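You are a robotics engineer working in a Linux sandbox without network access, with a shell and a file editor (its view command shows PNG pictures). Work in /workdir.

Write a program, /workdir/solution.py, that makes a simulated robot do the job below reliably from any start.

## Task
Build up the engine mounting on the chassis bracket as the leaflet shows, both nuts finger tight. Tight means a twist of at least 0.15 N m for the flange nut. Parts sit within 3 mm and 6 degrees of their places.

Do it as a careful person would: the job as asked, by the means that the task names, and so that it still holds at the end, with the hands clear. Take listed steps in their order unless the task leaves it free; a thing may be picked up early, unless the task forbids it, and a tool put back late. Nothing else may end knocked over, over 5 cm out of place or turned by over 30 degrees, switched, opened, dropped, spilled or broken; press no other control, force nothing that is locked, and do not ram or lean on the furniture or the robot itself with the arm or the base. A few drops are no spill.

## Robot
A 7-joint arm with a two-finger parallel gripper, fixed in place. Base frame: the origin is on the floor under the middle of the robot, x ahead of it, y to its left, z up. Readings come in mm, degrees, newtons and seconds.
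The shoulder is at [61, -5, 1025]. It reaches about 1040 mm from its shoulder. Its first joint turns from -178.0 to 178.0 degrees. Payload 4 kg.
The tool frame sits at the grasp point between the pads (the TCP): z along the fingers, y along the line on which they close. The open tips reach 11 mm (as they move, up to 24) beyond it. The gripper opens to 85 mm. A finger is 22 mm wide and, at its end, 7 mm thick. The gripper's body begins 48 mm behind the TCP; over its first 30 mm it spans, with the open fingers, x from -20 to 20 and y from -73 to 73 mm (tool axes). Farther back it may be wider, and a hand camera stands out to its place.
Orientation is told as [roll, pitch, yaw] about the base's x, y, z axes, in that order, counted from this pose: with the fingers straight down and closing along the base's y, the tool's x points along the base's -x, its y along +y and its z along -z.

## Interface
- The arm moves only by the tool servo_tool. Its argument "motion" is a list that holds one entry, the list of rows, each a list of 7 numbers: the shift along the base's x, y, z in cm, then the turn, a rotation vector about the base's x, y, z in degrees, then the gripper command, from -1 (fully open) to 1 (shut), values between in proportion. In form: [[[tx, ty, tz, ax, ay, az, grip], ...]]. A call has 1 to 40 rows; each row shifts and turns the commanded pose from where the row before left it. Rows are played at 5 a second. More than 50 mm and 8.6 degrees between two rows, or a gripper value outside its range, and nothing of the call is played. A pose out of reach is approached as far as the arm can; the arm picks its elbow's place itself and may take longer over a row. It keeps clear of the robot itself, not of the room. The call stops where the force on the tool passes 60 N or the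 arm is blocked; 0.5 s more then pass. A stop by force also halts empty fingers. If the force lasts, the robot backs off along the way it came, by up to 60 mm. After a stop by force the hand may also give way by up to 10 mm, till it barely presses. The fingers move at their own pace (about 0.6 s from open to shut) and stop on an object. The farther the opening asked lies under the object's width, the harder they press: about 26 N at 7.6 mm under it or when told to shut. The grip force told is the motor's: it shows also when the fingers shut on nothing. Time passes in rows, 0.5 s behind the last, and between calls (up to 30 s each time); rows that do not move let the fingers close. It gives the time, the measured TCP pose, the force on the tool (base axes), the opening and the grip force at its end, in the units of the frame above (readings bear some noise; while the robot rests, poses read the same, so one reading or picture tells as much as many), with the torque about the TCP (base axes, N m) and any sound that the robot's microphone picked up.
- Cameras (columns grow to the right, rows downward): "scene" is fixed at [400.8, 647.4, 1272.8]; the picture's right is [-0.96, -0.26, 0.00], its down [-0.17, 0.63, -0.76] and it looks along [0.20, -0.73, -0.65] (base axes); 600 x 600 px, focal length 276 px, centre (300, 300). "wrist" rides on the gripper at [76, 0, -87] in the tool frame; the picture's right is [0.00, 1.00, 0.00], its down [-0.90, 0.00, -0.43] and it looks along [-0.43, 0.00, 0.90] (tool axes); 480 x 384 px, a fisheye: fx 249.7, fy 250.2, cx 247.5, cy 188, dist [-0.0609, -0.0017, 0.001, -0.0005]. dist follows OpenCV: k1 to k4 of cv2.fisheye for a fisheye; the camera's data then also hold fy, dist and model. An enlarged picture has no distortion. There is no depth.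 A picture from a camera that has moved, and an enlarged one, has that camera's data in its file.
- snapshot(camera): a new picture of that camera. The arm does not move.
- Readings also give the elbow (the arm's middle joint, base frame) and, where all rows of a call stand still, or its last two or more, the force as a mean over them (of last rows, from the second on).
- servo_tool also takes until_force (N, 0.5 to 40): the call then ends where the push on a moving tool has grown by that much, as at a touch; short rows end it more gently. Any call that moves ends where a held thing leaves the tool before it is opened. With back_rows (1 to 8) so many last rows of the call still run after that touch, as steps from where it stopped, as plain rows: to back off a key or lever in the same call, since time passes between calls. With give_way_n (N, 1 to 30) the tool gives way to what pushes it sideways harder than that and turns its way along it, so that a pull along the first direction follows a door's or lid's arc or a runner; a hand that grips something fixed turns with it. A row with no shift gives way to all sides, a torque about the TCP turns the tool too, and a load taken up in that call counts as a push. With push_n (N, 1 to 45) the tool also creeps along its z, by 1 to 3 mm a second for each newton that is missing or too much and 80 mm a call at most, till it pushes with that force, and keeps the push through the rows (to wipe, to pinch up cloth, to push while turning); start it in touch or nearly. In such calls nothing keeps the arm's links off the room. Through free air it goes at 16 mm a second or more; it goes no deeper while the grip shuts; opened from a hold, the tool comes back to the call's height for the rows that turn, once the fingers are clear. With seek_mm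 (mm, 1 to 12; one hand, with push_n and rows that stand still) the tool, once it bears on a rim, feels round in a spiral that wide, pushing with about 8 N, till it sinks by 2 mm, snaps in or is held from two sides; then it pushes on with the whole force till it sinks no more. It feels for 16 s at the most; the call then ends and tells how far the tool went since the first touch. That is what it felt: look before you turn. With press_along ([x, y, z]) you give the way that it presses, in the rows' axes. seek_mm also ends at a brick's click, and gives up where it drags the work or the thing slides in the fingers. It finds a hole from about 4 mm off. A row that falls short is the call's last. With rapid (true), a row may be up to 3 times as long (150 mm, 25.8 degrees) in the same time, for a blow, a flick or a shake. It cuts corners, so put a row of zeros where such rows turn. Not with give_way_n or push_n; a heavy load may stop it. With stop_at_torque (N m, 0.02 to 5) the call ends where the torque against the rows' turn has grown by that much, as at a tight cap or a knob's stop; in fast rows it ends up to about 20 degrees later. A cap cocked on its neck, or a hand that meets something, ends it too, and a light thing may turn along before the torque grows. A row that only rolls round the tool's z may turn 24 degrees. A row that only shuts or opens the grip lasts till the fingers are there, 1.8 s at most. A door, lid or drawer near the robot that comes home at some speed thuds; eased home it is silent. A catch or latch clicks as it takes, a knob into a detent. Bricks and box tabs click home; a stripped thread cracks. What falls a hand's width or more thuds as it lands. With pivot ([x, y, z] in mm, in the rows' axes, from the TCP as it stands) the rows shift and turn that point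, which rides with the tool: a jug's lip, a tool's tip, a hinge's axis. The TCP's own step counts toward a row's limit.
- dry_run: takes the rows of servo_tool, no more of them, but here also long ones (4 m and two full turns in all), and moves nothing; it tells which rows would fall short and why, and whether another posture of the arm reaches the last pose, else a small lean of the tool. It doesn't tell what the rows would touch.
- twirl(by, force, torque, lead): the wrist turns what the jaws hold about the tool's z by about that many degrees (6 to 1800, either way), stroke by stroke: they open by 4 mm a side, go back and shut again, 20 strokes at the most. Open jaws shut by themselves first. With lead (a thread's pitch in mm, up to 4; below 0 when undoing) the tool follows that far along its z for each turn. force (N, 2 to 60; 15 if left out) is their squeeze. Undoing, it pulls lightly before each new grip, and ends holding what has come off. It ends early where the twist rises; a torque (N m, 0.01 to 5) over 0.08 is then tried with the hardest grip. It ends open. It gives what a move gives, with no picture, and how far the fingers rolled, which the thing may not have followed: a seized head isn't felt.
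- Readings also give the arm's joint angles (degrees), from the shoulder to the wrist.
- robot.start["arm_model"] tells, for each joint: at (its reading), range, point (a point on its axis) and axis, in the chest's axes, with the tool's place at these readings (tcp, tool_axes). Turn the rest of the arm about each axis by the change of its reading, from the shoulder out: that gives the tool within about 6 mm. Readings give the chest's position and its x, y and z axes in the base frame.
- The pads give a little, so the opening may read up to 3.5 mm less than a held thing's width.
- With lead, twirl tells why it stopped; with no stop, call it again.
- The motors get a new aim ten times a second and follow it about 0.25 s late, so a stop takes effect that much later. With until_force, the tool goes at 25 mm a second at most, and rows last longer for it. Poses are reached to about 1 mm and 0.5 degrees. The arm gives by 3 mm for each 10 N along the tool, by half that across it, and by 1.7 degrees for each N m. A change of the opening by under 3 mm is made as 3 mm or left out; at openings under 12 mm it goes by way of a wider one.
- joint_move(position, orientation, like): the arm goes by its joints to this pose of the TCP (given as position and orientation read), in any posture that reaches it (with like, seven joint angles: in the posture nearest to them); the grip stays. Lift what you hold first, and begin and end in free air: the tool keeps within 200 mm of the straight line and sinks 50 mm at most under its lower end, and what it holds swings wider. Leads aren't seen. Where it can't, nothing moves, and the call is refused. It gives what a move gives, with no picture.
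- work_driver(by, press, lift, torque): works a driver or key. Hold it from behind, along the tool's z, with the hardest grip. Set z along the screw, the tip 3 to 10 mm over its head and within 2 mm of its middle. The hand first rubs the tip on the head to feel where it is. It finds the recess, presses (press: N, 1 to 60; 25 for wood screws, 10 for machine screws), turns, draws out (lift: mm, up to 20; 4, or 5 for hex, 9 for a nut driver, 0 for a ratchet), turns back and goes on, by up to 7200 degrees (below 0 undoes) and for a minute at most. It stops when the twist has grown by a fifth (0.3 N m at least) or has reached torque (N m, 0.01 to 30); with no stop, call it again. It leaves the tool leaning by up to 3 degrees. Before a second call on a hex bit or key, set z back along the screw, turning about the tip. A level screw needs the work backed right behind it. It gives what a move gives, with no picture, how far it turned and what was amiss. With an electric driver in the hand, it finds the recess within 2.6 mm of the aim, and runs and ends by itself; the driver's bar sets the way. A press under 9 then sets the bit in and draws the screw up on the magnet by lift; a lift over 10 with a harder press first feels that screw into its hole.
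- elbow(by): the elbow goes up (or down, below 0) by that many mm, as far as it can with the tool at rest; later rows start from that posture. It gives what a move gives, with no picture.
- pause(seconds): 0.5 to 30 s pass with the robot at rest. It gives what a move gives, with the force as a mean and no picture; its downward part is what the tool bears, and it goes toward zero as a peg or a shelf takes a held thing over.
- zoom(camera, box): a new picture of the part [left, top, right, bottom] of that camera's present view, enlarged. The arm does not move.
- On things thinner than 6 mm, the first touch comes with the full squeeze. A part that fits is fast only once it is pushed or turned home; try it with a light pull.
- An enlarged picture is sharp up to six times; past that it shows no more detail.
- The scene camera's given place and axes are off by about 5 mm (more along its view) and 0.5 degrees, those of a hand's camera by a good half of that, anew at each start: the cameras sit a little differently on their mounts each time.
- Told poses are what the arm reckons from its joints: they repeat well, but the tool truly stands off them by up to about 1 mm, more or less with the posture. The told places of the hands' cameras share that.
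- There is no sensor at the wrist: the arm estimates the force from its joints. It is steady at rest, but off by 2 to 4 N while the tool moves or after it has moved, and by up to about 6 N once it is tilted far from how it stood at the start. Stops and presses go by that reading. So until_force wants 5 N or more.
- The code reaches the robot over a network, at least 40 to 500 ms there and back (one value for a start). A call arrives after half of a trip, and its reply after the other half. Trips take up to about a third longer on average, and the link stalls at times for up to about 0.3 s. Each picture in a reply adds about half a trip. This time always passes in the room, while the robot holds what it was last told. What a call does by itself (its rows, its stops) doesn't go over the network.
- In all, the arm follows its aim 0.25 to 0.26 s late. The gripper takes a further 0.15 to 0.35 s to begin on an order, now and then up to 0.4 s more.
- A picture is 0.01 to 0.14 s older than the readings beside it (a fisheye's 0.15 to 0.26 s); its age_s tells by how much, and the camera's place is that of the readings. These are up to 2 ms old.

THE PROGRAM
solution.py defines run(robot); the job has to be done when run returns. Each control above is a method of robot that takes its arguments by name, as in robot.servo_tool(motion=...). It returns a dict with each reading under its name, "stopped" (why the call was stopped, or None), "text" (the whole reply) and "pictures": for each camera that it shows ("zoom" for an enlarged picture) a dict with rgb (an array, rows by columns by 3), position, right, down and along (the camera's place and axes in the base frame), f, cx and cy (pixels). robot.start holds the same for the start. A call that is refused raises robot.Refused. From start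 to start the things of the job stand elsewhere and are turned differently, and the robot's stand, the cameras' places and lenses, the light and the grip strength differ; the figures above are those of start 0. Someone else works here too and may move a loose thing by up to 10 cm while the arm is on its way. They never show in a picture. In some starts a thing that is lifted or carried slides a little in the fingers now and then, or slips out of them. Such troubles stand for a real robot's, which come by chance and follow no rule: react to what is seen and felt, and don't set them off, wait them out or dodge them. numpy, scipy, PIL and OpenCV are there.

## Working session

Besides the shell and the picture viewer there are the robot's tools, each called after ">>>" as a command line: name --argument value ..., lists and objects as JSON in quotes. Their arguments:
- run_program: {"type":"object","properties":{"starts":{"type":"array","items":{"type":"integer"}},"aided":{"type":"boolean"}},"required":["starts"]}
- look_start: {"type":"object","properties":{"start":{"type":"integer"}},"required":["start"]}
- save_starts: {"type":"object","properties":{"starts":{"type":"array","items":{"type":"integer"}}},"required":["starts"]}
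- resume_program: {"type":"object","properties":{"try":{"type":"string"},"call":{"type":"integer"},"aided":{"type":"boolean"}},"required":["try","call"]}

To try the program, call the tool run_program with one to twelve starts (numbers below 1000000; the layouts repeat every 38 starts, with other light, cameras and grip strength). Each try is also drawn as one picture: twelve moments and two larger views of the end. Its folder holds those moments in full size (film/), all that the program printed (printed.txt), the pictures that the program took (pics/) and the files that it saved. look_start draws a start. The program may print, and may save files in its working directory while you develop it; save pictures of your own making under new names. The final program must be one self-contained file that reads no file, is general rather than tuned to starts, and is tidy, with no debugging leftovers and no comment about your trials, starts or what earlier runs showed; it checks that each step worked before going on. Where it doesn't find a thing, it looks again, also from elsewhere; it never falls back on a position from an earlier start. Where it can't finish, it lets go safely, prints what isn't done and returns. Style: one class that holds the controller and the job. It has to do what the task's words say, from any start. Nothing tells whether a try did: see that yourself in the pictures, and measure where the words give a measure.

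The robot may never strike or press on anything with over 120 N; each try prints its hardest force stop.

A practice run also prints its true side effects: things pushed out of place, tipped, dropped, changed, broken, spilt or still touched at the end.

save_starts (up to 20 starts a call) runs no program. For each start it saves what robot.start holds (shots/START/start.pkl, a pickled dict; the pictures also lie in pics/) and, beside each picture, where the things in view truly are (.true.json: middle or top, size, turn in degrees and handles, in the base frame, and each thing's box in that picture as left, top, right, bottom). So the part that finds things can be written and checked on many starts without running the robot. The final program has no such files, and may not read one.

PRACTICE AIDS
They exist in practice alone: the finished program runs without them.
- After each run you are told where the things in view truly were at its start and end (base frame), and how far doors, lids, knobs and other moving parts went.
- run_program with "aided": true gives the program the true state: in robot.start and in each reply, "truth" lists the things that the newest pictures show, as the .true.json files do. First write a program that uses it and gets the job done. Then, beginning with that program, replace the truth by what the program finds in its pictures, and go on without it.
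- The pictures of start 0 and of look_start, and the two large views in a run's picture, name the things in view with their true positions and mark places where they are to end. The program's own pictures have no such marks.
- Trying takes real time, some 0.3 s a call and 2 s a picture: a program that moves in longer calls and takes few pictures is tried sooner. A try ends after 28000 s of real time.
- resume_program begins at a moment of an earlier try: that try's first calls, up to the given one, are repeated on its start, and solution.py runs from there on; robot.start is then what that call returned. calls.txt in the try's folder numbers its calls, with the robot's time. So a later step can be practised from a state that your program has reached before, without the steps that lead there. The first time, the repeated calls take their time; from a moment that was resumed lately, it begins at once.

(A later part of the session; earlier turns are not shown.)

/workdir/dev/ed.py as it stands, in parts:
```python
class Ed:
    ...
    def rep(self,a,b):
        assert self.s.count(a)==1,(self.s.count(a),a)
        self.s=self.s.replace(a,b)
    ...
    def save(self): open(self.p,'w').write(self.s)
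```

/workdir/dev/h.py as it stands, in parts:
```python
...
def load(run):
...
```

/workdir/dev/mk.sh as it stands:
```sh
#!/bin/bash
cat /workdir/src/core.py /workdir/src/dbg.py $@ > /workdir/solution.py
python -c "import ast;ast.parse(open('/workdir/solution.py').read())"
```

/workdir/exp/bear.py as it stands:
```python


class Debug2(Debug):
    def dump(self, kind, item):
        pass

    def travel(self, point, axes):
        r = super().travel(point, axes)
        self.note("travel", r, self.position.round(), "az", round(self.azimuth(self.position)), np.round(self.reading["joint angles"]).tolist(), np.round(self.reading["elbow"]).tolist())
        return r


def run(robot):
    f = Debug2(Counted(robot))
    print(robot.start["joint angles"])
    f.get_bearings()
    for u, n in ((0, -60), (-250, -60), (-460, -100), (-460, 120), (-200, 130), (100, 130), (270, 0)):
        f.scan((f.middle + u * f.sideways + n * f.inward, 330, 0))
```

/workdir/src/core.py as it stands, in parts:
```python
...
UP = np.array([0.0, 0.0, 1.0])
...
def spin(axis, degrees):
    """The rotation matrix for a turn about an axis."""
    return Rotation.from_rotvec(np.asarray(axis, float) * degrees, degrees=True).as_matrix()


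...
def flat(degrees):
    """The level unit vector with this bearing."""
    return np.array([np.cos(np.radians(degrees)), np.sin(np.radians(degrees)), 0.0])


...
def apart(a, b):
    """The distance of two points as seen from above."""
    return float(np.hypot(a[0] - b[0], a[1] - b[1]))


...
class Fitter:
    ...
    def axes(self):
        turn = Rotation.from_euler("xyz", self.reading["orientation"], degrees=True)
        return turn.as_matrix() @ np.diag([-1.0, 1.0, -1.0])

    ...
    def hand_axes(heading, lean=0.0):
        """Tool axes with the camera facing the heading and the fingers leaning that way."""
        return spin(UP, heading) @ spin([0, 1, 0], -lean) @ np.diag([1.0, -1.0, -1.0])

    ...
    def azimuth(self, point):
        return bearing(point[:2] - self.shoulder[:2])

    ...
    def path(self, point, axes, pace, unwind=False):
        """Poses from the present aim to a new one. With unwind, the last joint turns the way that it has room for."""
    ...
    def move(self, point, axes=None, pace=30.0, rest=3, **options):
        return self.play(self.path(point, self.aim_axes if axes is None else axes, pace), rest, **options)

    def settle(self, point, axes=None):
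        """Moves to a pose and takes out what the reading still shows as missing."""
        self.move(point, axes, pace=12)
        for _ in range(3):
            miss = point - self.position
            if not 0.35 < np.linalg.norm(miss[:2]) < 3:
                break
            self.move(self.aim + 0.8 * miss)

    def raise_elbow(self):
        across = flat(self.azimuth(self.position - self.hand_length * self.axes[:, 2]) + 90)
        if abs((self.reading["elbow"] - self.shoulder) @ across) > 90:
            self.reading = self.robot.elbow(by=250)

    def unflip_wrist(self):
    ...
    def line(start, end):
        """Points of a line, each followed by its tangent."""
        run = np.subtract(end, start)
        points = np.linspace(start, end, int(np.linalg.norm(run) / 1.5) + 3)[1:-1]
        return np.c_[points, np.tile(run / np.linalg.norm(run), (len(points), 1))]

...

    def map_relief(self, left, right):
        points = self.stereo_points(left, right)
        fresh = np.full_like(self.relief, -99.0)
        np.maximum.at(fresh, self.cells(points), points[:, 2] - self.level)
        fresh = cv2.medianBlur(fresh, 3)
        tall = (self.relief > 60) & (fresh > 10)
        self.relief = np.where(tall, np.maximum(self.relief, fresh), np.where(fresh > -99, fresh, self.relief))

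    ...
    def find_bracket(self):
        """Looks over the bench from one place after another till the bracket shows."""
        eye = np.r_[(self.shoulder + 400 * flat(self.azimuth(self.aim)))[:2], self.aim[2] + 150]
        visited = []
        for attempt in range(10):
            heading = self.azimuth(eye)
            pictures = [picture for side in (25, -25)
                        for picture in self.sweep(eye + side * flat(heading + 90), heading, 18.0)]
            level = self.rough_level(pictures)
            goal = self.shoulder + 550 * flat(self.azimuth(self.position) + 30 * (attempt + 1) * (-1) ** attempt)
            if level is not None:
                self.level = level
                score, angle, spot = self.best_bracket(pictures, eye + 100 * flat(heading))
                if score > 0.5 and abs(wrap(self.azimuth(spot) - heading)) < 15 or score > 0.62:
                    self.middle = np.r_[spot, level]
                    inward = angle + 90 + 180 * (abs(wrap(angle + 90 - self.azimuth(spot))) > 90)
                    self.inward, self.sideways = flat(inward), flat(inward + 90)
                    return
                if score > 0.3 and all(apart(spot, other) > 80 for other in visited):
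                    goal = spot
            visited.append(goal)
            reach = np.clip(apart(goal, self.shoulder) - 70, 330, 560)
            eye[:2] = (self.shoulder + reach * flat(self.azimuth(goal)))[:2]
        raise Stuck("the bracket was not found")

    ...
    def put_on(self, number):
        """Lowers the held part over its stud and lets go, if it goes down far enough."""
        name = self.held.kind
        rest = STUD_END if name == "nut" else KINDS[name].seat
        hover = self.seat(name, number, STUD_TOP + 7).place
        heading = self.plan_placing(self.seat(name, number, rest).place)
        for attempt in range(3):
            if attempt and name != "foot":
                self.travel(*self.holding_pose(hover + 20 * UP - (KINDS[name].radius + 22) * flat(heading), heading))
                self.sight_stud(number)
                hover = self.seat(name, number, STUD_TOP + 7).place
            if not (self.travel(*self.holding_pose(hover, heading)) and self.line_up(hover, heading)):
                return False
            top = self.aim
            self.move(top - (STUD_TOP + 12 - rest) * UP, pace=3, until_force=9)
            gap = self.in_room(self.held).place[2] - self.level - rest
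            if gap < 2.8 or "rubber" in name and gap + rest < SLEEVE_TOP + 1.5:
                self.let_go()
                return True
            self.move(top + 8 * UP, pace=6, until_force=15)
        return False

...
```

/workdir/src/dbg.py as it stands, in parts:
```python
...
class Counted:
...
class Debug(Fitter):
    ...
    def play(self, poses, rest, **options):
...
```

```bash
cd /workdir && for s in 115 130 191; do echo == $s; cut -c1-230 runs/038_start$s/printed.txt | head -32; done
```

```text
== 115
[120.4, -44.0, 79.1, 89.2, 43.5, 98.1, 142.1]
[8] travel True [ 418.  -17. 1116.] az -3 [56.0, -12.0, 46.0, 104.0, 15.0, 68.0, -21.0] [18.0, -75.0, 1437.0]
[10] travel True [ 411.  -67. 1116.] az -11 [56.0, -16.0, 52.0, 104.0, 17.0, 68.0, -14.0] [5.0, -95.0, 1431.0]
[10] bracket 725.7 0.74 136.0 [478.49 274.61]
[26] travel True [ 392.  212. 1000.] az 33 [67.0, 10.0, 41.0, 107.0, -8.0, 57.0, 6.0] [96.0, 69.0, 1438.0]
[28] travel True [ 413.  175. 1000.] az 26 [61.0, 10.0, 42.0, 107.0, -10.0, 58.0, 14.0] [104.0, 66.0, 1438.0]
[30] travel True [ 513.  116. 1000.] az 14 [48.0, 22.0, 47.0, 95.0, -19.0, 63.0, 15.0] [175.0, 116.0, 1412.0]
[32] travel True [ 522.   72. 1000.] az 9 [42.0, 22.0, 47.0, 95.0, -20.0, 63.0, 21.0] [186.0, 102.0, 1413.0]
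[36] travel True [549. 209. 983.] az 23 [54.0, 18.0, 39.0, 109.0, -26.0, 29.0, 21.0] [145.0, 108.0, 1423.0]
[38] travel True [565. 169. 983.] az 18 [47.0, 18.0, 38.0, 109.0, -30.0, 30.0, 30.0] [158.0, 94.0, 1423.0]
[41] travel True [378. 341. 983.] az 47 [77.0, 9.0, 33.0, 120.0, -11.0, 23.0, 8.0] [81.0, 63.0, 1440.0]
[43] travel True [408. 309. 983.] az 42 [66.0, 8.0, 30.0, 120.0, -19.0, 24.0, 22.0] [92.0, 57.0, 1441.0]
[46] travel True [ 278.  307. 1000.] az 55 [83.0, 7.0, 32.0, 110.0, -4.0, 56.0, 1.0] [73.0, 53.0, 1442.0]
[48] travel True [ 312.  279. 1000.] az 48 [77.0, 7.0, 34.0, 110.0, -5.0, 56.0, 10.0] [78.0, 51.0, 1442.0]
[54] travel True [477. 274. 986.] az 33 [46.0, 29.0, 20.0, 80.0, -10.0, 72.0, 112.0] [208.0, 144.0, 1392.0]
[57] travel True [477. 274. 880.] az 33 [45.0, 36.0, 19.0, 90.0, -13.0, 56.0, 114.0] [238.0, 170.0, 1366.0]
[65] travel True [478. 274. 985.] az 33 [68.0, 39.0, 64.0, 81.0, -35.0, 81.0, -48.0] [168.0, 248.0, 1347.0]
[68] travel True [478. 274. 880.] az 33 [67.0, 46.0, 60.0, 91.0, -43.0, 68.0, -42.0] [187.0, 282.0, 1310.0]
[70] detect foot(-159,-80)0.85 rubber_up(-227,64)0.86 cup_down(253,-1)0.95 cup_up(151,-81)0.88 rubber_up(121,181)0.80 cup_up(-119,149)0.85 rubber_down(-244,-106)0.87 rubber_down(264,-123)0.84 nut(19,123)0.72 nut(261,151)0.66 sleev
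[70] level 720.82 [-0.49 -1.35 -0.59  0.04  0.18  0.12] ([521.7, 235.6, 748.8], 0.63) ([439.2, 317.3, 748.8], 0.73)
[100] travel True [371. 217. 955.] az 35 [80.0, 14.0, 55.0, 115.0, -16.0, 50.0, 14.0] [87.0, 103.0, 1432.0]
[102] travel True [394. 180. 955.] az 28 [72.0, 14.0, 54.0, 115.0, -17.0, 50.0, 22.0] [100.0, 98.0, 1432.0]
[102] detect foot(-158,-80)0.87 cup_down(-239,-19)0.97 cup_down(254,-2)0.94 cup_up(151,-81)0.86 rubber_down(264,-124)0.82 rubber_down(-243,-106)0.81
[112] travel True [551.  73. 955.] az 8 [44.0, 32.0, 56.0, 95.0, -32.0, 61.0, 26.0] [228.0, 154.0, 1379.0]
[114] travel True [555.  30. 955.] az 3 [38.0, 32.0, 55.0, 95.0, -32.0, 61.0, 31.0] [241.0, 133.0, 1381.0]
[extra] elbow {'out of reach, approached as far as the arm can': 'row 1'}
[117] detect rubber_up(-227,64)0.87 foot(-159,-80)0.83 cup_down(-240,-18)0.96 cup_up(-119,149)0.84 rubber_down(-244,-105)0.89 sleeve(-61,102)0.76 sleeve(-295,-176)0.73
[126] travel True [680. -84. 955.] az -8 [5.0, 43.0, 26.0, 64.0, -19.0, 70.0, 10.0] [347.0, 19.0, 1332.0]
[129] travel True [ 673. -128.  955.] az -12 [0.0, 43.0, 26.0, 64.0, -20.0, 70.0, 14.0] [347.0, -4.0, 1332.0]
[129] detect 
[136] travel True [795.  59. 948.] az 4 [12.0, 54.0, 22.0, 42.0, -19.0, 70.0, 6.0] [397.0, 64.0, 1269.0]
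[138] travel True [798.  15. 947.] az 1 [8.0, 54.0, 23.0, 42.0, -21.0, 70.0, 10.0] [401.0, 43.0, 1268.0]
== 130
[122.6, -43.5, 79.1, 88.6, 43.1, 98.6, 140.3]
[8] travel True [ 419.   -5. 1120.] az -1 [59.0, -13.0, 46.0, 103.0, 16.0, 69.0, -21.0] [20.0, -81.0, 1436.0]
[11] travel True [ 414.  -55. 1120.] az -9 [57.0, -16.0, 51.0, 104.0, 16.0, 69.0, -14.0] [8.0, -95.0, 1431.0]
[11] bracket 733.5 0.75 134.0 [580.53 305.58]
[27] travel True [ 491.  246. 1007.] az 30 [61.0, 26.0, 46.0, 88.0, -21.0, 66.0, 16.0] [159.0, 160.0, 1402.0]
[30] travel True [ 511.  207. 1007.] az 25 [55.0, 26.0, 46.0, 88.0, -22.0, 67.0, 22.0] [174.0, 148.0, 1402.0]
[33] travel True [ 609.  141. 1007.] az 14 [40.0, 36.0, 48.0, 73.0, -29.0, 74.0, 18.0] [257.0, 157.0, 1362.0]
[35] travel True [ 618.   98. 1007.] az 10 [35.0, 36.0, 47.0, 73.0, -29.0, 74.0, 23.0] [269.0, 138.0, 1363.0]
[40] travel True [650. 235. 991.] az 22 [49.0, 32.0, 43.0, 89.0, -36.0, 40.0, 26.0] [214.0, 167.0, 1379.0]
[42] travel True [664. 193. 990.] az 18 [43.0, 32.0, 41.0, 89.0, -38.0, 40.0, 32.0] [229.0, 147.0, 1381.0]
[46] travel True [479. 380. 990.] az 42 [71.0, 22.0, 39.0, 102.0, -29.0, 33.0, 23.0] [120.0, 152.0, 1413.0]
[48] travel True [508. 346. 990.] az 38 [64.0, 22.0, 38.0, 102.0, -33.0, 34.0, 32.0] [136.0, 143.0, 1413.0]
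[52] travel True [ 380.  348. 1007.] az 48 [78.0, 22.0, 43.0, 93.0, -18.0, 64.0, 14.0] [100.0, 154.0, 1415.0]
[55] travel True [ 411.  317. 1007.] az 42 [72.0, 22.0, 43.0, 93.0, -18.0, 64.0, 20.0] [116.0, 149.0, 1414.0]
[61] travel True [581. 305. 994.] az 30 [38.0, 44.0, 20.0, 51.0, -14.0, 86.0, 112.0] [295.0, 179.0, 1325.0]
[65] travel True [581. 305. 887.] az 30 [39.0, 48.0, 20.0, 64.0, -16.0, 71.0, 114.0] [307.0, 196.0, 1303.0]
[73] travel True [581. 306. 993.] az 30 [51.0, 50.0, 56.0, 53.0, -40.0, 93.0, -55.0] [271.0, 248.0, 1291.0]
[77] travel True [581. 306. 887.] az 30 [53.0, 55.0, 54.0, 65.0, -43.0, 79.0, -51.0] [274.0, 274.0, 1262.0]
[79] detect foot(-50,-140)0.86 rubber_up(-144,-45)0.84 rubber_up(164,-11)0.82 cup_down(-244,-18)0.96 cup_up(-95,129)0.88 cup_down(257,-22)0.95 cup_up(144,-143)0.84 rubber_down(-195,-128)0.91 rubber_down(245,-106)0.85 nut(240,112)0
[79] level 719.83 [-1.89 -2.95  6.58  0.38  0.17 -0.11] ([627.4, 270.0, 747.8], 0.71) ([545.3, 351.7, 747.8], 0.63)
[110] travel True [472. 251. 953.] az 31 [62.0, 27.0, 45.0, 97.0, -24.0, 57.0, 19.0] [159.0, 169.0, 1397.0]
[112] travel True [493. 213. 953.] az 26 [56.0, 27.0, 44.0, 97.0, -24.0, 57.0, 25.0] [176.0, 156.0, 1398.0]
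[112] detect foot(-50,-140)0.86 rubber_up(-144,-46)0.88 cup_down(-244,-19)0.96 rubber_up(164,-11)0.82 cup_down(257,-22)0.93 cup_up(144,-143)0.85 rubber_down(-195,-128)0.88 rubber_down(245,-106)0.86 nut(240,111)0.71
[123] travel True [646.  96. 954.] az 9 [33.0, 42.0, 47.0, 73.0, -33.0, 70.0, 20.0] [304.0, 151.0, 1333.0]
[126] travel True [652.  53. 954.] az 5 [28.0, 42.0, 46.0, 73.0, -33.0, 70.0, 25.0] [315.0, 128.0, 1334.0]
[extra] elbow {'out of reach, approached as far as the arm can': 'row 1'}
[128] detect rubber_up(-144,-45)0.84 cup_down(-244,-18)0.96 cup_up(-95,129)0.86 rubber_down(-195,-128)0.90 sleeve(-158,54)0.76
[137] travel True [768. -66. 953.] az -6 [-1.0, 57.0, 18.0, 32.0, -16.0, 84.0, 3.0] [415.0, -10.0, 1250.0]
[140] travel True [ 763. -110.  953.] az -9 [-5.0, 57.0, 18.0, 32.0, -16.0, 84.0, 7.0] [413.0, -35.0, 1251.0]
[140] detect 
[146] travel True [856.  71. 940.] az 5 [9.0, 59.0, 15.0, 35.0, -15.0, 63.0, 3.0] [417.0, 53.0, 1241.0]
[148] travel True [859.  27. 939.] az 2 [5.0, 59.0, 14.0, 35.0, -15.0, 63.0, 7.0] [420.0, 28.0, 1241.0]
== 191
[71.2, 19.4, -3.9, 87.6, 1.4, 73.0, 104.8]
[6] travel True [ 135.  346. 1065.] az 79 [75.0, -6.0, -4.0, 111.0, 1.0, 56.0, -4.0] [53.0, -44.0, 1443.0]
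[8] travel True [ 182.  333. 1065.] az 71 [71.0, -6.0, 2.0, 112.0, -2.0, 56.0, 8.0] [50.0, -43.0, 1443.0]
[8] bracket 723.0 0.68 136.0 [474.13 276.93]
[24] travel True [388. 213. 997.] az 34 [55.0, 9.0, 25.0, 108.0, -5.0, 57.0, 3.0] [105.0, 53.0, 1440.0]
[26] travel True [410. 175. 997.] az 27 [49.0, 9.0, 27.0, 107.0, -6.0, 57.0, 11.0] [110.0, 49.0, 1440.0]
[28] travel True [510. 116. 997.] az 15 [40.0, 20.0, 34.0, 95.0, -13.0, 61.0, 10.0] [177.0, 88.0, 1419.0]
[30] travel True [519.  73. 997.] az 9 [34.0, 20.0, 34.0, 95.0, -14.0, 61.0, 17.0] [185.0, 76.0, 1419.0]
[34] travel True [547. 210. 980.] az 24 [44.0, 17.0, 26.0, 109.0, -17.0, 26.0, 13.0] [154.0, 84.0, 1426.0]
[36] travel True [563. 168. 980.] az 19 [37.0, 17.0, 25.0, 109.0, -23.0, 27.0, 24.0] [164.0, 70.0, 1427.0]
[39] travel True [377. 340. 981.] az 48 [64.0, 8.0, 19.0, 120.0, -5.0, 22.0, 2.0] [92.0, 54.0, 1441.0]
[41] travel True [408. 309. 981.] az 42 [54.0, 8.0, 16.0, 120.0, -14.0, 23.0, 18.0] [102.0, 48.0, 1441.0]
[45] travel True [276. 308. 997.] az 56 [65.0, 7.0, 11.0, 110.0, -2.0, 56.0, -1.0] [87.0, 44.0, 1442.0]
[47] travel True [311. 281. 997.] az 49 [60.0, 7.0, 14.0, 110.0, -3.0, 56.0, 8.0] [91.0, 41.0, 1442.0]
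[52] travel True [474. 277. 983.] az 34 [38.0, 28.0, 7.0, 80.0, -4.0, 71.0, 106.0] [222.0, 120.0, 1394.0]
[56] travel True [475. 277. 877.] az 34 [38.0, 35.0, 7.0, 90.0, -5.0, 55.0, 107.0] [255.0, 146.0, 1368.0]
[64] travel True [475. 277. 983.] az 34 [64.0, 34.0, 51.0, 82.0, -27.0, 76.0, -55.0] [175.0, 213.0, 1369.0]
[67] travel True [474. 276. 876.] az 34 [61.0, 41.0, 46.0, 92.0, -33.0, 61.0, -50.0] [202.0, 241.0, 1339.0]
[69] detect foot(-165,-79)0.83 cup_up(145,-80)0.91 rubber_up(-232,65)0.83 cup_down(-246,-17)0.97 cup_down(247,-0)0.95 cup_up(-125,150)0.86 rubber_up(114,182)0.74 rubber_down(258,-122)0.85 rubber_down(-249,-105)0.85 nut(13,125)0.67
[69] level 719.62 [ 2.05 -1.02 -2.45 -0.12 -0.04  0.12] ([522.1, 235.0, 747.6], 0.66) ([440.0, 316.9, 747.6], 0.68)
[99] travel True [367. 218. 953.] az 36 [65.0, 11.0, 35.0, 115.0, -9.0, 48.0, 7.0] [101.0, 74.0, 1437.0]
[102] travel True [392. 181. 953.] az 29 [61.0, 12.0, 40.0, 115.0, -12.0, 48.0, 17.0] [109.0, 74.0, 1436.0]
[102] detect foot(-164,-79)0.82 cup_down(-246,-17)0.97 cup_up(145,-80)0.88 cup_down(247,-0)0.92 rubber_down(258,-122)0.84 rubber_down(-249,-105)0.80
[112] travel True [548.  74. 953.] az 9 [38.0, 28.0, 44.0, 95.0, -24.0, 58.0, 19.0] [225.0, 121.0, 1393.0]
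[114] travel True [552.  31. 953.] az 4 [32.0, 28.0, 44.0, 95.0, -24.0, 58.0, 25.0] [235.0, 103.0, 1393.0]
[extra] elbow {'out of reach, approached as far as the arm can': 'row 1'}
[117] detect foot(-165,-79)0.83 cup_down(-246,-18)0.98 rubber_up(-232,64)0.82 cup_up(-125,150)0.85 rubber_down(-249,-105)0.88 sleeve(-66,102)0.72 sleeve(-301,-175)0.69
[126] travel True [678. -83. 954.] az -8 [-1.0, 41.0, 14.0, 65.0, -10.0, 67.0, 5.0] [338.0, -10.0, 1341.0]
[128] travel True [ 670. -126.  953.] az -12 [-5.0, 41.0, 14.0, 65.0, -11.0, 67.0, 9.0] [336.0, -32.0, 1341.0]
[128] detect rubber_up(-233,65)0.79
[136] travel True [792.  60. 946.] az 5 [8.0, 53.0, 11.0, 43.0, -9.0, 68.0, 2.0] [395.0, 43.0, 1275.0]
[138] travel True [794.  16. 945.] az 1 [4.0, 53.0, 10.0, 43.0, -10.0, 69.0, 6.0] [398.0, 19.0, 1275.0]
```

```bash
cd /workdir && python - <<'E'
import pickle,numpy as np,cv2
ims=[]
for n in (80,1,3,14,204,11):
    d=pickle.load(open(f'shots/{n}/start.pkl','rb'))
    p=d['pictures']['scene']
    im=np.ascontiguousarray(p['rgb'][...,::-1])
    A=np.array([p[k] for k in('right','down','along')])
    def pr(x):
        s=A@(np.array(x,float)-p['position'])
        return (int(p['cx']+p['f']*s[0]/s[2]),int(p['cy']+p['f']*s[1]/s[2]))
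    for (x,y,c) in ((0,0,(0,0,255)),(0,200,(0,255,0)),(-200,0,(255,0,0))):
        cv2.line(im,pr((x,y,700)),pr((x,y,1500)),c,1)
    cv2.putText(im,str(n)+' '+str(np.round(p['position'])),(5,20),0,0.6,(0,255,255),2)
    ims.append(cv2.resize(im,(600,600)))
cv2.imwrite('/tmp/m.png',np.vstack([np.hstack(ims[:3]),np.hstack(ims[3:])]))
E
```

```text
(no output)
```

View /tmp/m.png

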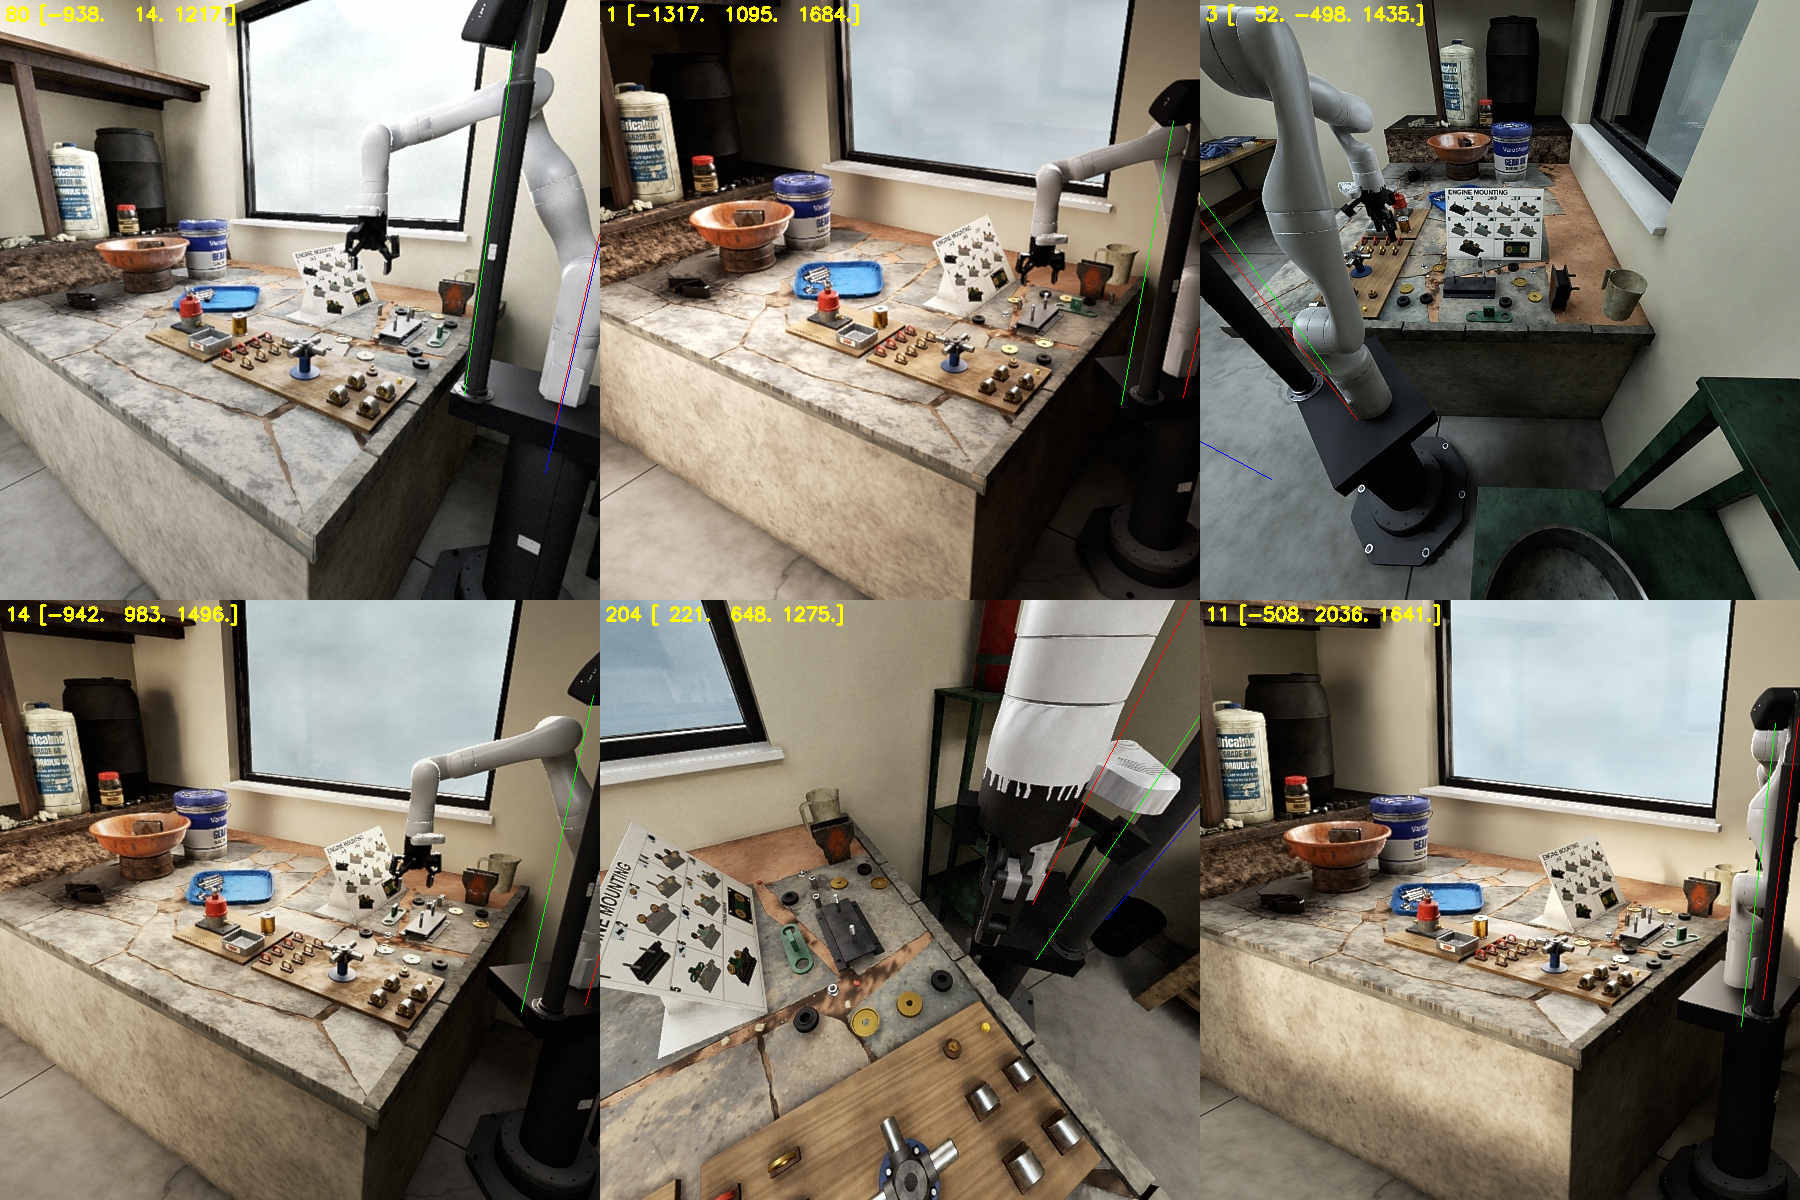

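```bash
cd /workdir && grep -c short runs/036_start80/printed.txt; grep short runs/036_start80/printed.txt | grep -v extra | tail -3 | cut -c1-200; cat > exp/mast.py <<'E'


class Debug2(Debug):
    def dump(self, kind, item):
        pass


def run(robot):
    f = Debug2(Counted(robot))
    J = lambda: (np.round(f.reading["joint angles"]).tolist(), np.round(f.reading["elbow"]).tolist())
    print(J())
    turn = np.clip(f.azimuth(f.aim), -50, 50) - f.azimuth(f.aim)
    n = int(abs(turn) // 5) + 1
    poses = [(f.shoulder + spin(UP, turn * s) @ (f.aim - f.shoulder), spin(UP, turn * s) @ f.aim_axes) for s in np.linspace(0, 1, n + 1)[1:]]
    print(f.play(poses, 2), J())
    f.move(f.aim, f.hand_axes(50))
    print(J())
    f.reading = robot.elbow(by=250)
    print(J())
    first = True
    for z in (1060, 1000, 950, 880, 800, 730):
        print("z", z)
        for r in (300, 350, 400, 450, 500, 550, 600, 700):
            line = ""
            for az in (70, 80, 90, 100, 110, 120):
                p, a = f.aim, f.aim_axes
                rows = []
                for azi in np.linspace(50, az, 1 + (az - 50) // 10):
                    q, b = np.r_[(f.shoulder + r * flat(azi))[:2], z], f.hand_axes(azi, 8)
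                    rows.append([*((q - p) / 10).tolist(), *Rotation.from_matrix(b @ a.T).as_rotvec(degrees=True).tolist(), -1.0])
                    p, a = q, b
                t = robot.dry_run(motion=[rows])
                if first or (z, r, az) in ((1000, 450, 100), (950, 450, 100)):
                    print({k: v for k, v in t.items() if k != "pictures"})
                    first = False
                line += " B" if "body" in t["text"] else " s" if "short by" in t["text"] else " ."
            print(r, line)
E
dev/mk.sh exp/mast.py
```

```text
47
[61]   short [ 367.57  475.42 1001.9 ] [ 228.8  384.  1001.9] None [101.8, 14.1, 44.7, 103.2, -12.7, 58.9, 12.0] [0.0, 3.0, -2.9]
[62]   short [ 367.57  475.42 1001.9 ] [ 228.8  384.  1001.9] None [101.8, 14.1, 44.7, 103.2, -12.7, 58.9, 12.0] [-0.1, 2.9, -2.9]
[63]   short [ 367.57  475.42 1001.9 ] [ 228.8  384.  1001.9] None [101.8, 14.1, 44.7, 103.2, -12.7, 58.9, 12.0] [0.0, 2.9, -3.0]
```

>>> run_program --starts '[80]'

```text
start 80: the program ran to its end; ended at 68 s after 291 calls; force stops 0; side effects: none; picture: runs/039_start80/film.png
truly, at the start (base frame, mm): 
truly, at the end (base frame, mm): 
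([94.0, 26.0, -21.0, 81.0, 9.0, 75.0, 65.0], [54.0, 179.0, 1405.0])
True ([49.0, 24.0, -0.0, 80.0, 0.0, 75.0, 73.0], [178.0, 129.0, 1408.0])
([59.0, 25.0, 16.0, 81.0, -7.0, 76.0, 6.0], [155.0, 150.0, 1406.0])
([59.0, 25.0, 16.0, 81.0, -7.0, 76.0, 6.0], [155.0, 149.0, 1406.0])
z 1060
{'stopped': None, 'text': 'every row is in reach', 'every row is in reach': ''}
300  . . . . B B
350  . . . . . .
400  . . . . . .
450  . . . . . .
500  . . . . . .
550  . . . . . .
600  . . . . . .
700  s s s s s s
z 1000
300  . . . . . B
350  . . . . . .
400  . . . . . .
{'stopped': None, 'text': 'every row is in reach', 'every row is in reach': ''}
450  . . . . . .
500  . . . . . .
550  . . . . . .
600  . . . . . .
700  . . . . . .
z 950
300  . . . . . B
350  . . . . . .
400  . . . . . .
{'stopped': None, 'text': 'every row is in reach', 'every row is in reach': ''}
450  . . . . . .
500  . . . . . .
550  . . . . . .
600  . . . . . .
700  . . . . . .
z 880
300  . . . . . B
350  . . . . . .
400  . . . . . .
450  . . . . . .
500  . . . . . .
550  . . . . . .
600  . . . . . .
700  . . . . . .
z 800
300  . . . . . B
350  . . . . . .
400  . . . . . .
450  . . . . . .
500  . . . . . .
550  . . . . . .
600  . . . . . .
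700  . . . . . .
z 730
300  . . . . . B
350  . . . . . .
400  . . . . . .
450  . . . . . .
500  . . . . . .
550  . . . . . .
600  . . . . . .
700  . . . . . .
```

```bash
cd /workdir && for d in runs/02[4-9]* runs/03*; do [ -f $d/printed.txt ] && echo "$(basename $d) $(grep '\] bracket' $d/printed.txt | sed 's/ bracket//' | tr '\n' ' ' | cut -c1-200)"; done | awk 'NF>1' | head -80
```

```text
029_start0 [11] 722.6 0.71 136.0 [550.21 199.  ] 
029_start14 [8] 720.6 0.66 136.0 [479.61 272.06] 
029_start15 [10] 722.0 0.71 136.0 [554.83 273.58] 
029_start16 [9] 717.0 0.64 134.0 [590.45 309.59] 
029_start17 [11] 716.5 0.72 134.0 [481.4  271.88] 
029_start18 [9] 727.2 0.72 134.0 [543.47 275.7 ] 
029_start19 [9] 719.2 0.7 90.0 [ 485.36 -149.44] 
029_start9 [9] 725.2 0.7 134.0 [508.51 236.96] 
030_start39 [9] 717.8 0.73 134.0 [479.88 272.46] 
030_start40 [10] 720.8 0.73 90.0 [ 583.95 -192.63] 
030_start41 [10] 720.3 0.72 134.0 [549.62 198.74] 
030_start42 [10] 708.7 0.74 0.0 [247.5  488.62] 
030_start43 [12] 727.6 0.68 134.0 [586.57 232.09] 
030_start44 [10] 723.0 0.67 136.0 [588.62 169.96] 
030_start45 [8] 725.6 0.64 136.0 [583.02 166.33] 
030_start46 [10] 721.4 0.73 136.0 [550.83 273.36] 
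030_start48 [9] 729.3 0.72 134.0 [588.94 237.42] 
030_start49 [9] 714.8 0.69 90.0 [ 487.88 -246.04] 
030_start50 [12] 729.4 0.63 136.0 [618.79 203.57] 
030_start51 [10] 713.1 0.72 134.0 [551.74 272.56] 
032_start38 [9] 731.0 0.71 136.0 [546.85 206.86] 
032_start47 [11] 729.3 0.75 136.0 [518.17 228.25] 
032_start51 [10] 713.5 0.72 134.0 [551.74 272.56] 
032_start52 [12] 718.9 0.71 136.0 [483.68 275.64] 
032_start53 [11] 715.4 0.71 134.0 [551.28 280.16] 
032_start54 [11] 726.8 0.72 136.0 [584.55 309.48] 
032_start55 [8] 728.8 0.62 134.0 [479.29 276.25] [24] 730.7 0.67 134.0 [480.19 274.99] 
032_start56 [8] 722.1 0.7 134.0 [547.56 272.45] 
032_start57 [8] 720.4 0.38 0.0 [ 510.8  -492.98] [26] 725.7 0.44 90.0 [ 737.55 -345.17] [44] 723.0 0.4 90.0 [ 482.17 -152.15] [60] 724.5 0.77 90.0 [ 480.46 -146.13] 
032_start88 [10] 707.6 0.68 136.0 [618.76 203.21] 
036_start76 [12] 724.3 0.75 136.0 [550.19 207.84] 
036_start77 [10] 729.7 0.58 136.0 [479.4  270.77] [25] 724.2 0.74 136.0 [480.44 277.29] 
036_start78 [10] 713.6 0.73 90.0 [ 585.67 -198.46] 
036_start79 [12] 721.6 0.79 136.0 [551.68 204.38] 
036_start80 [30] 728.2 0.79 0.0 [245.56 485.52] 
036_start81 [9] 724.8 0.7 136.0 [594.42 240.92] 
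036_start82 [10] 711.8 0.73 136.0 [584.4  174.01] 
036_start83 [9] 725.2 0.76 134.0 [578.26 168.86] 
036_start84 [10] 719.4 0.78 136.0 [552.97 275.2 ] 
036_start88 [10] 707.7 0.69 136.0 [618.76 203.21] 
038_start115 [10] 725.7 0.74 136.0 [478.49 274.61] 
038_start130 [11] 733.5 0.75 134.0 [580.53 305.58] 
038_start191 [8] 723.0 0.68 136.0 [474.13 276.93] 
```

```bash
cd /workdir && cp src/core.py dev/core_036.py && cat dev/ed.py && python - <<'E'
import sys; sys.path.insert(0,'dev')
from ed import Ed
e=Ed()
e.rep('''    def raise_elbow(self):
        across = flat(self.azimuth(self.position - self.hand_length * self.axes[:, 2]) + 90)
        if abs((self.reading["elbow"] - self.shoulder) @ across) > 90:
            self.reading = self.robot.elbow(by=250)
''','''    def raise_elbow(self, slack=90.0):
        """Brings the elbow back over the line to the wrist if it has swung aside by more than the slack."""
        across = flat(self.azimuth(self.position - self.hand_length * self.axes[:, 2]) + 90)
        if abs((self.reading["elbow"] - self.shoulder) @ across) > slack:
            self.reading = self.robot.elbow(by=250)

    def face_front(self):
        """Swings the whole arm towards the front, where the stand's mast leaves the elbow room to rise."""
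        turn = np.clip(self.azimuth(self.aim), -50, 50) - self.azimuth(self.aim)
        swings = [spin(UP, angle) for angle in np.linspace(0, turn, int(abs(turn) / 3) + 2)[1:]]
        self.play([(self.shoulder + swing @ (self.aim - self.shoulder), swing @ self.aim_axes) for swing in swings], 1)
''')
e.rep('''        for _ in range(3):
            route, turns = self.route(point, axes, pace)
''','''        for attempt in range(3):
            if attempt:
                self.raise_elbow(10)
            route, turns = self.route(point, axes, pace)
''')
e.rep('''    def map_relief(self, left, right):
        points''','''    def map_relief(self, left, right):
        if apart(left[0]["eye"], right[0]["eye"]) < 25:
            return
        points''')
e.rep('''        eye = np.r_[(self.shoulder + 400 * flat(self.azimuth(self.aim)))[:2], self.aim[2] + 150]
        visited = []
        for attempt in range(10):
''','''        self.face_front()
        eye = np.r_[(self.shoulder + 400 * flat(self.azimuth(self.aim)))[:2], self.aim[2] + 150]
        step, visited = -30 if self.azimuth(eye) > 0 else 30, []
        for _ in range(12):
''')
e.rep('''            goal = self.shoulder + 550 * flat(self.azimuth(self.position) + 30 * (attempt + 1) * (-1) ** attempt)
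''','''            step = step if abs(heading + step) < 85 else -step
            goal = self.shoulder + 550 * flat(heading + step)
''')
e.rep('''            eye[:2] = (self.shoulder + reach * flat(self.azimuth(goal)))[:2]
''','''            eye[:2] = (self.shoulder + reach * flat(np.clip(self.azimuth(goal), -80, 80)))[:2]
''')
e.save()
E
diff dev/core_036.py src/core.py; awk 'length>120' src/core.py; dev/mk.sh exp/bear.py
```

```text
class Ed:
    def __init__(self,p): self.p=p; self.s=open(p).read()
    def rep(self,a,b):
        assert self.s.count(a)==1,(self.s.count(a),a)
        self.s=self.s.replace(a,b)
    def between(self,a,b,new):
        assert self.s.count(a)==1,(self.s.count(a),a)
        i=self.s.index(a); j=self.s.index(b,i+1) if b else len(self.s)
        self.s=self.s[:i]+new+self.s[j:]
    def save(self): open(self.p,'w').write(self.s)Traceback (most recent call last):
  File "<stdin>", line 3, in <module>
TypeError: Ed.__init__() missing 1 required positional argument: 'p'
```

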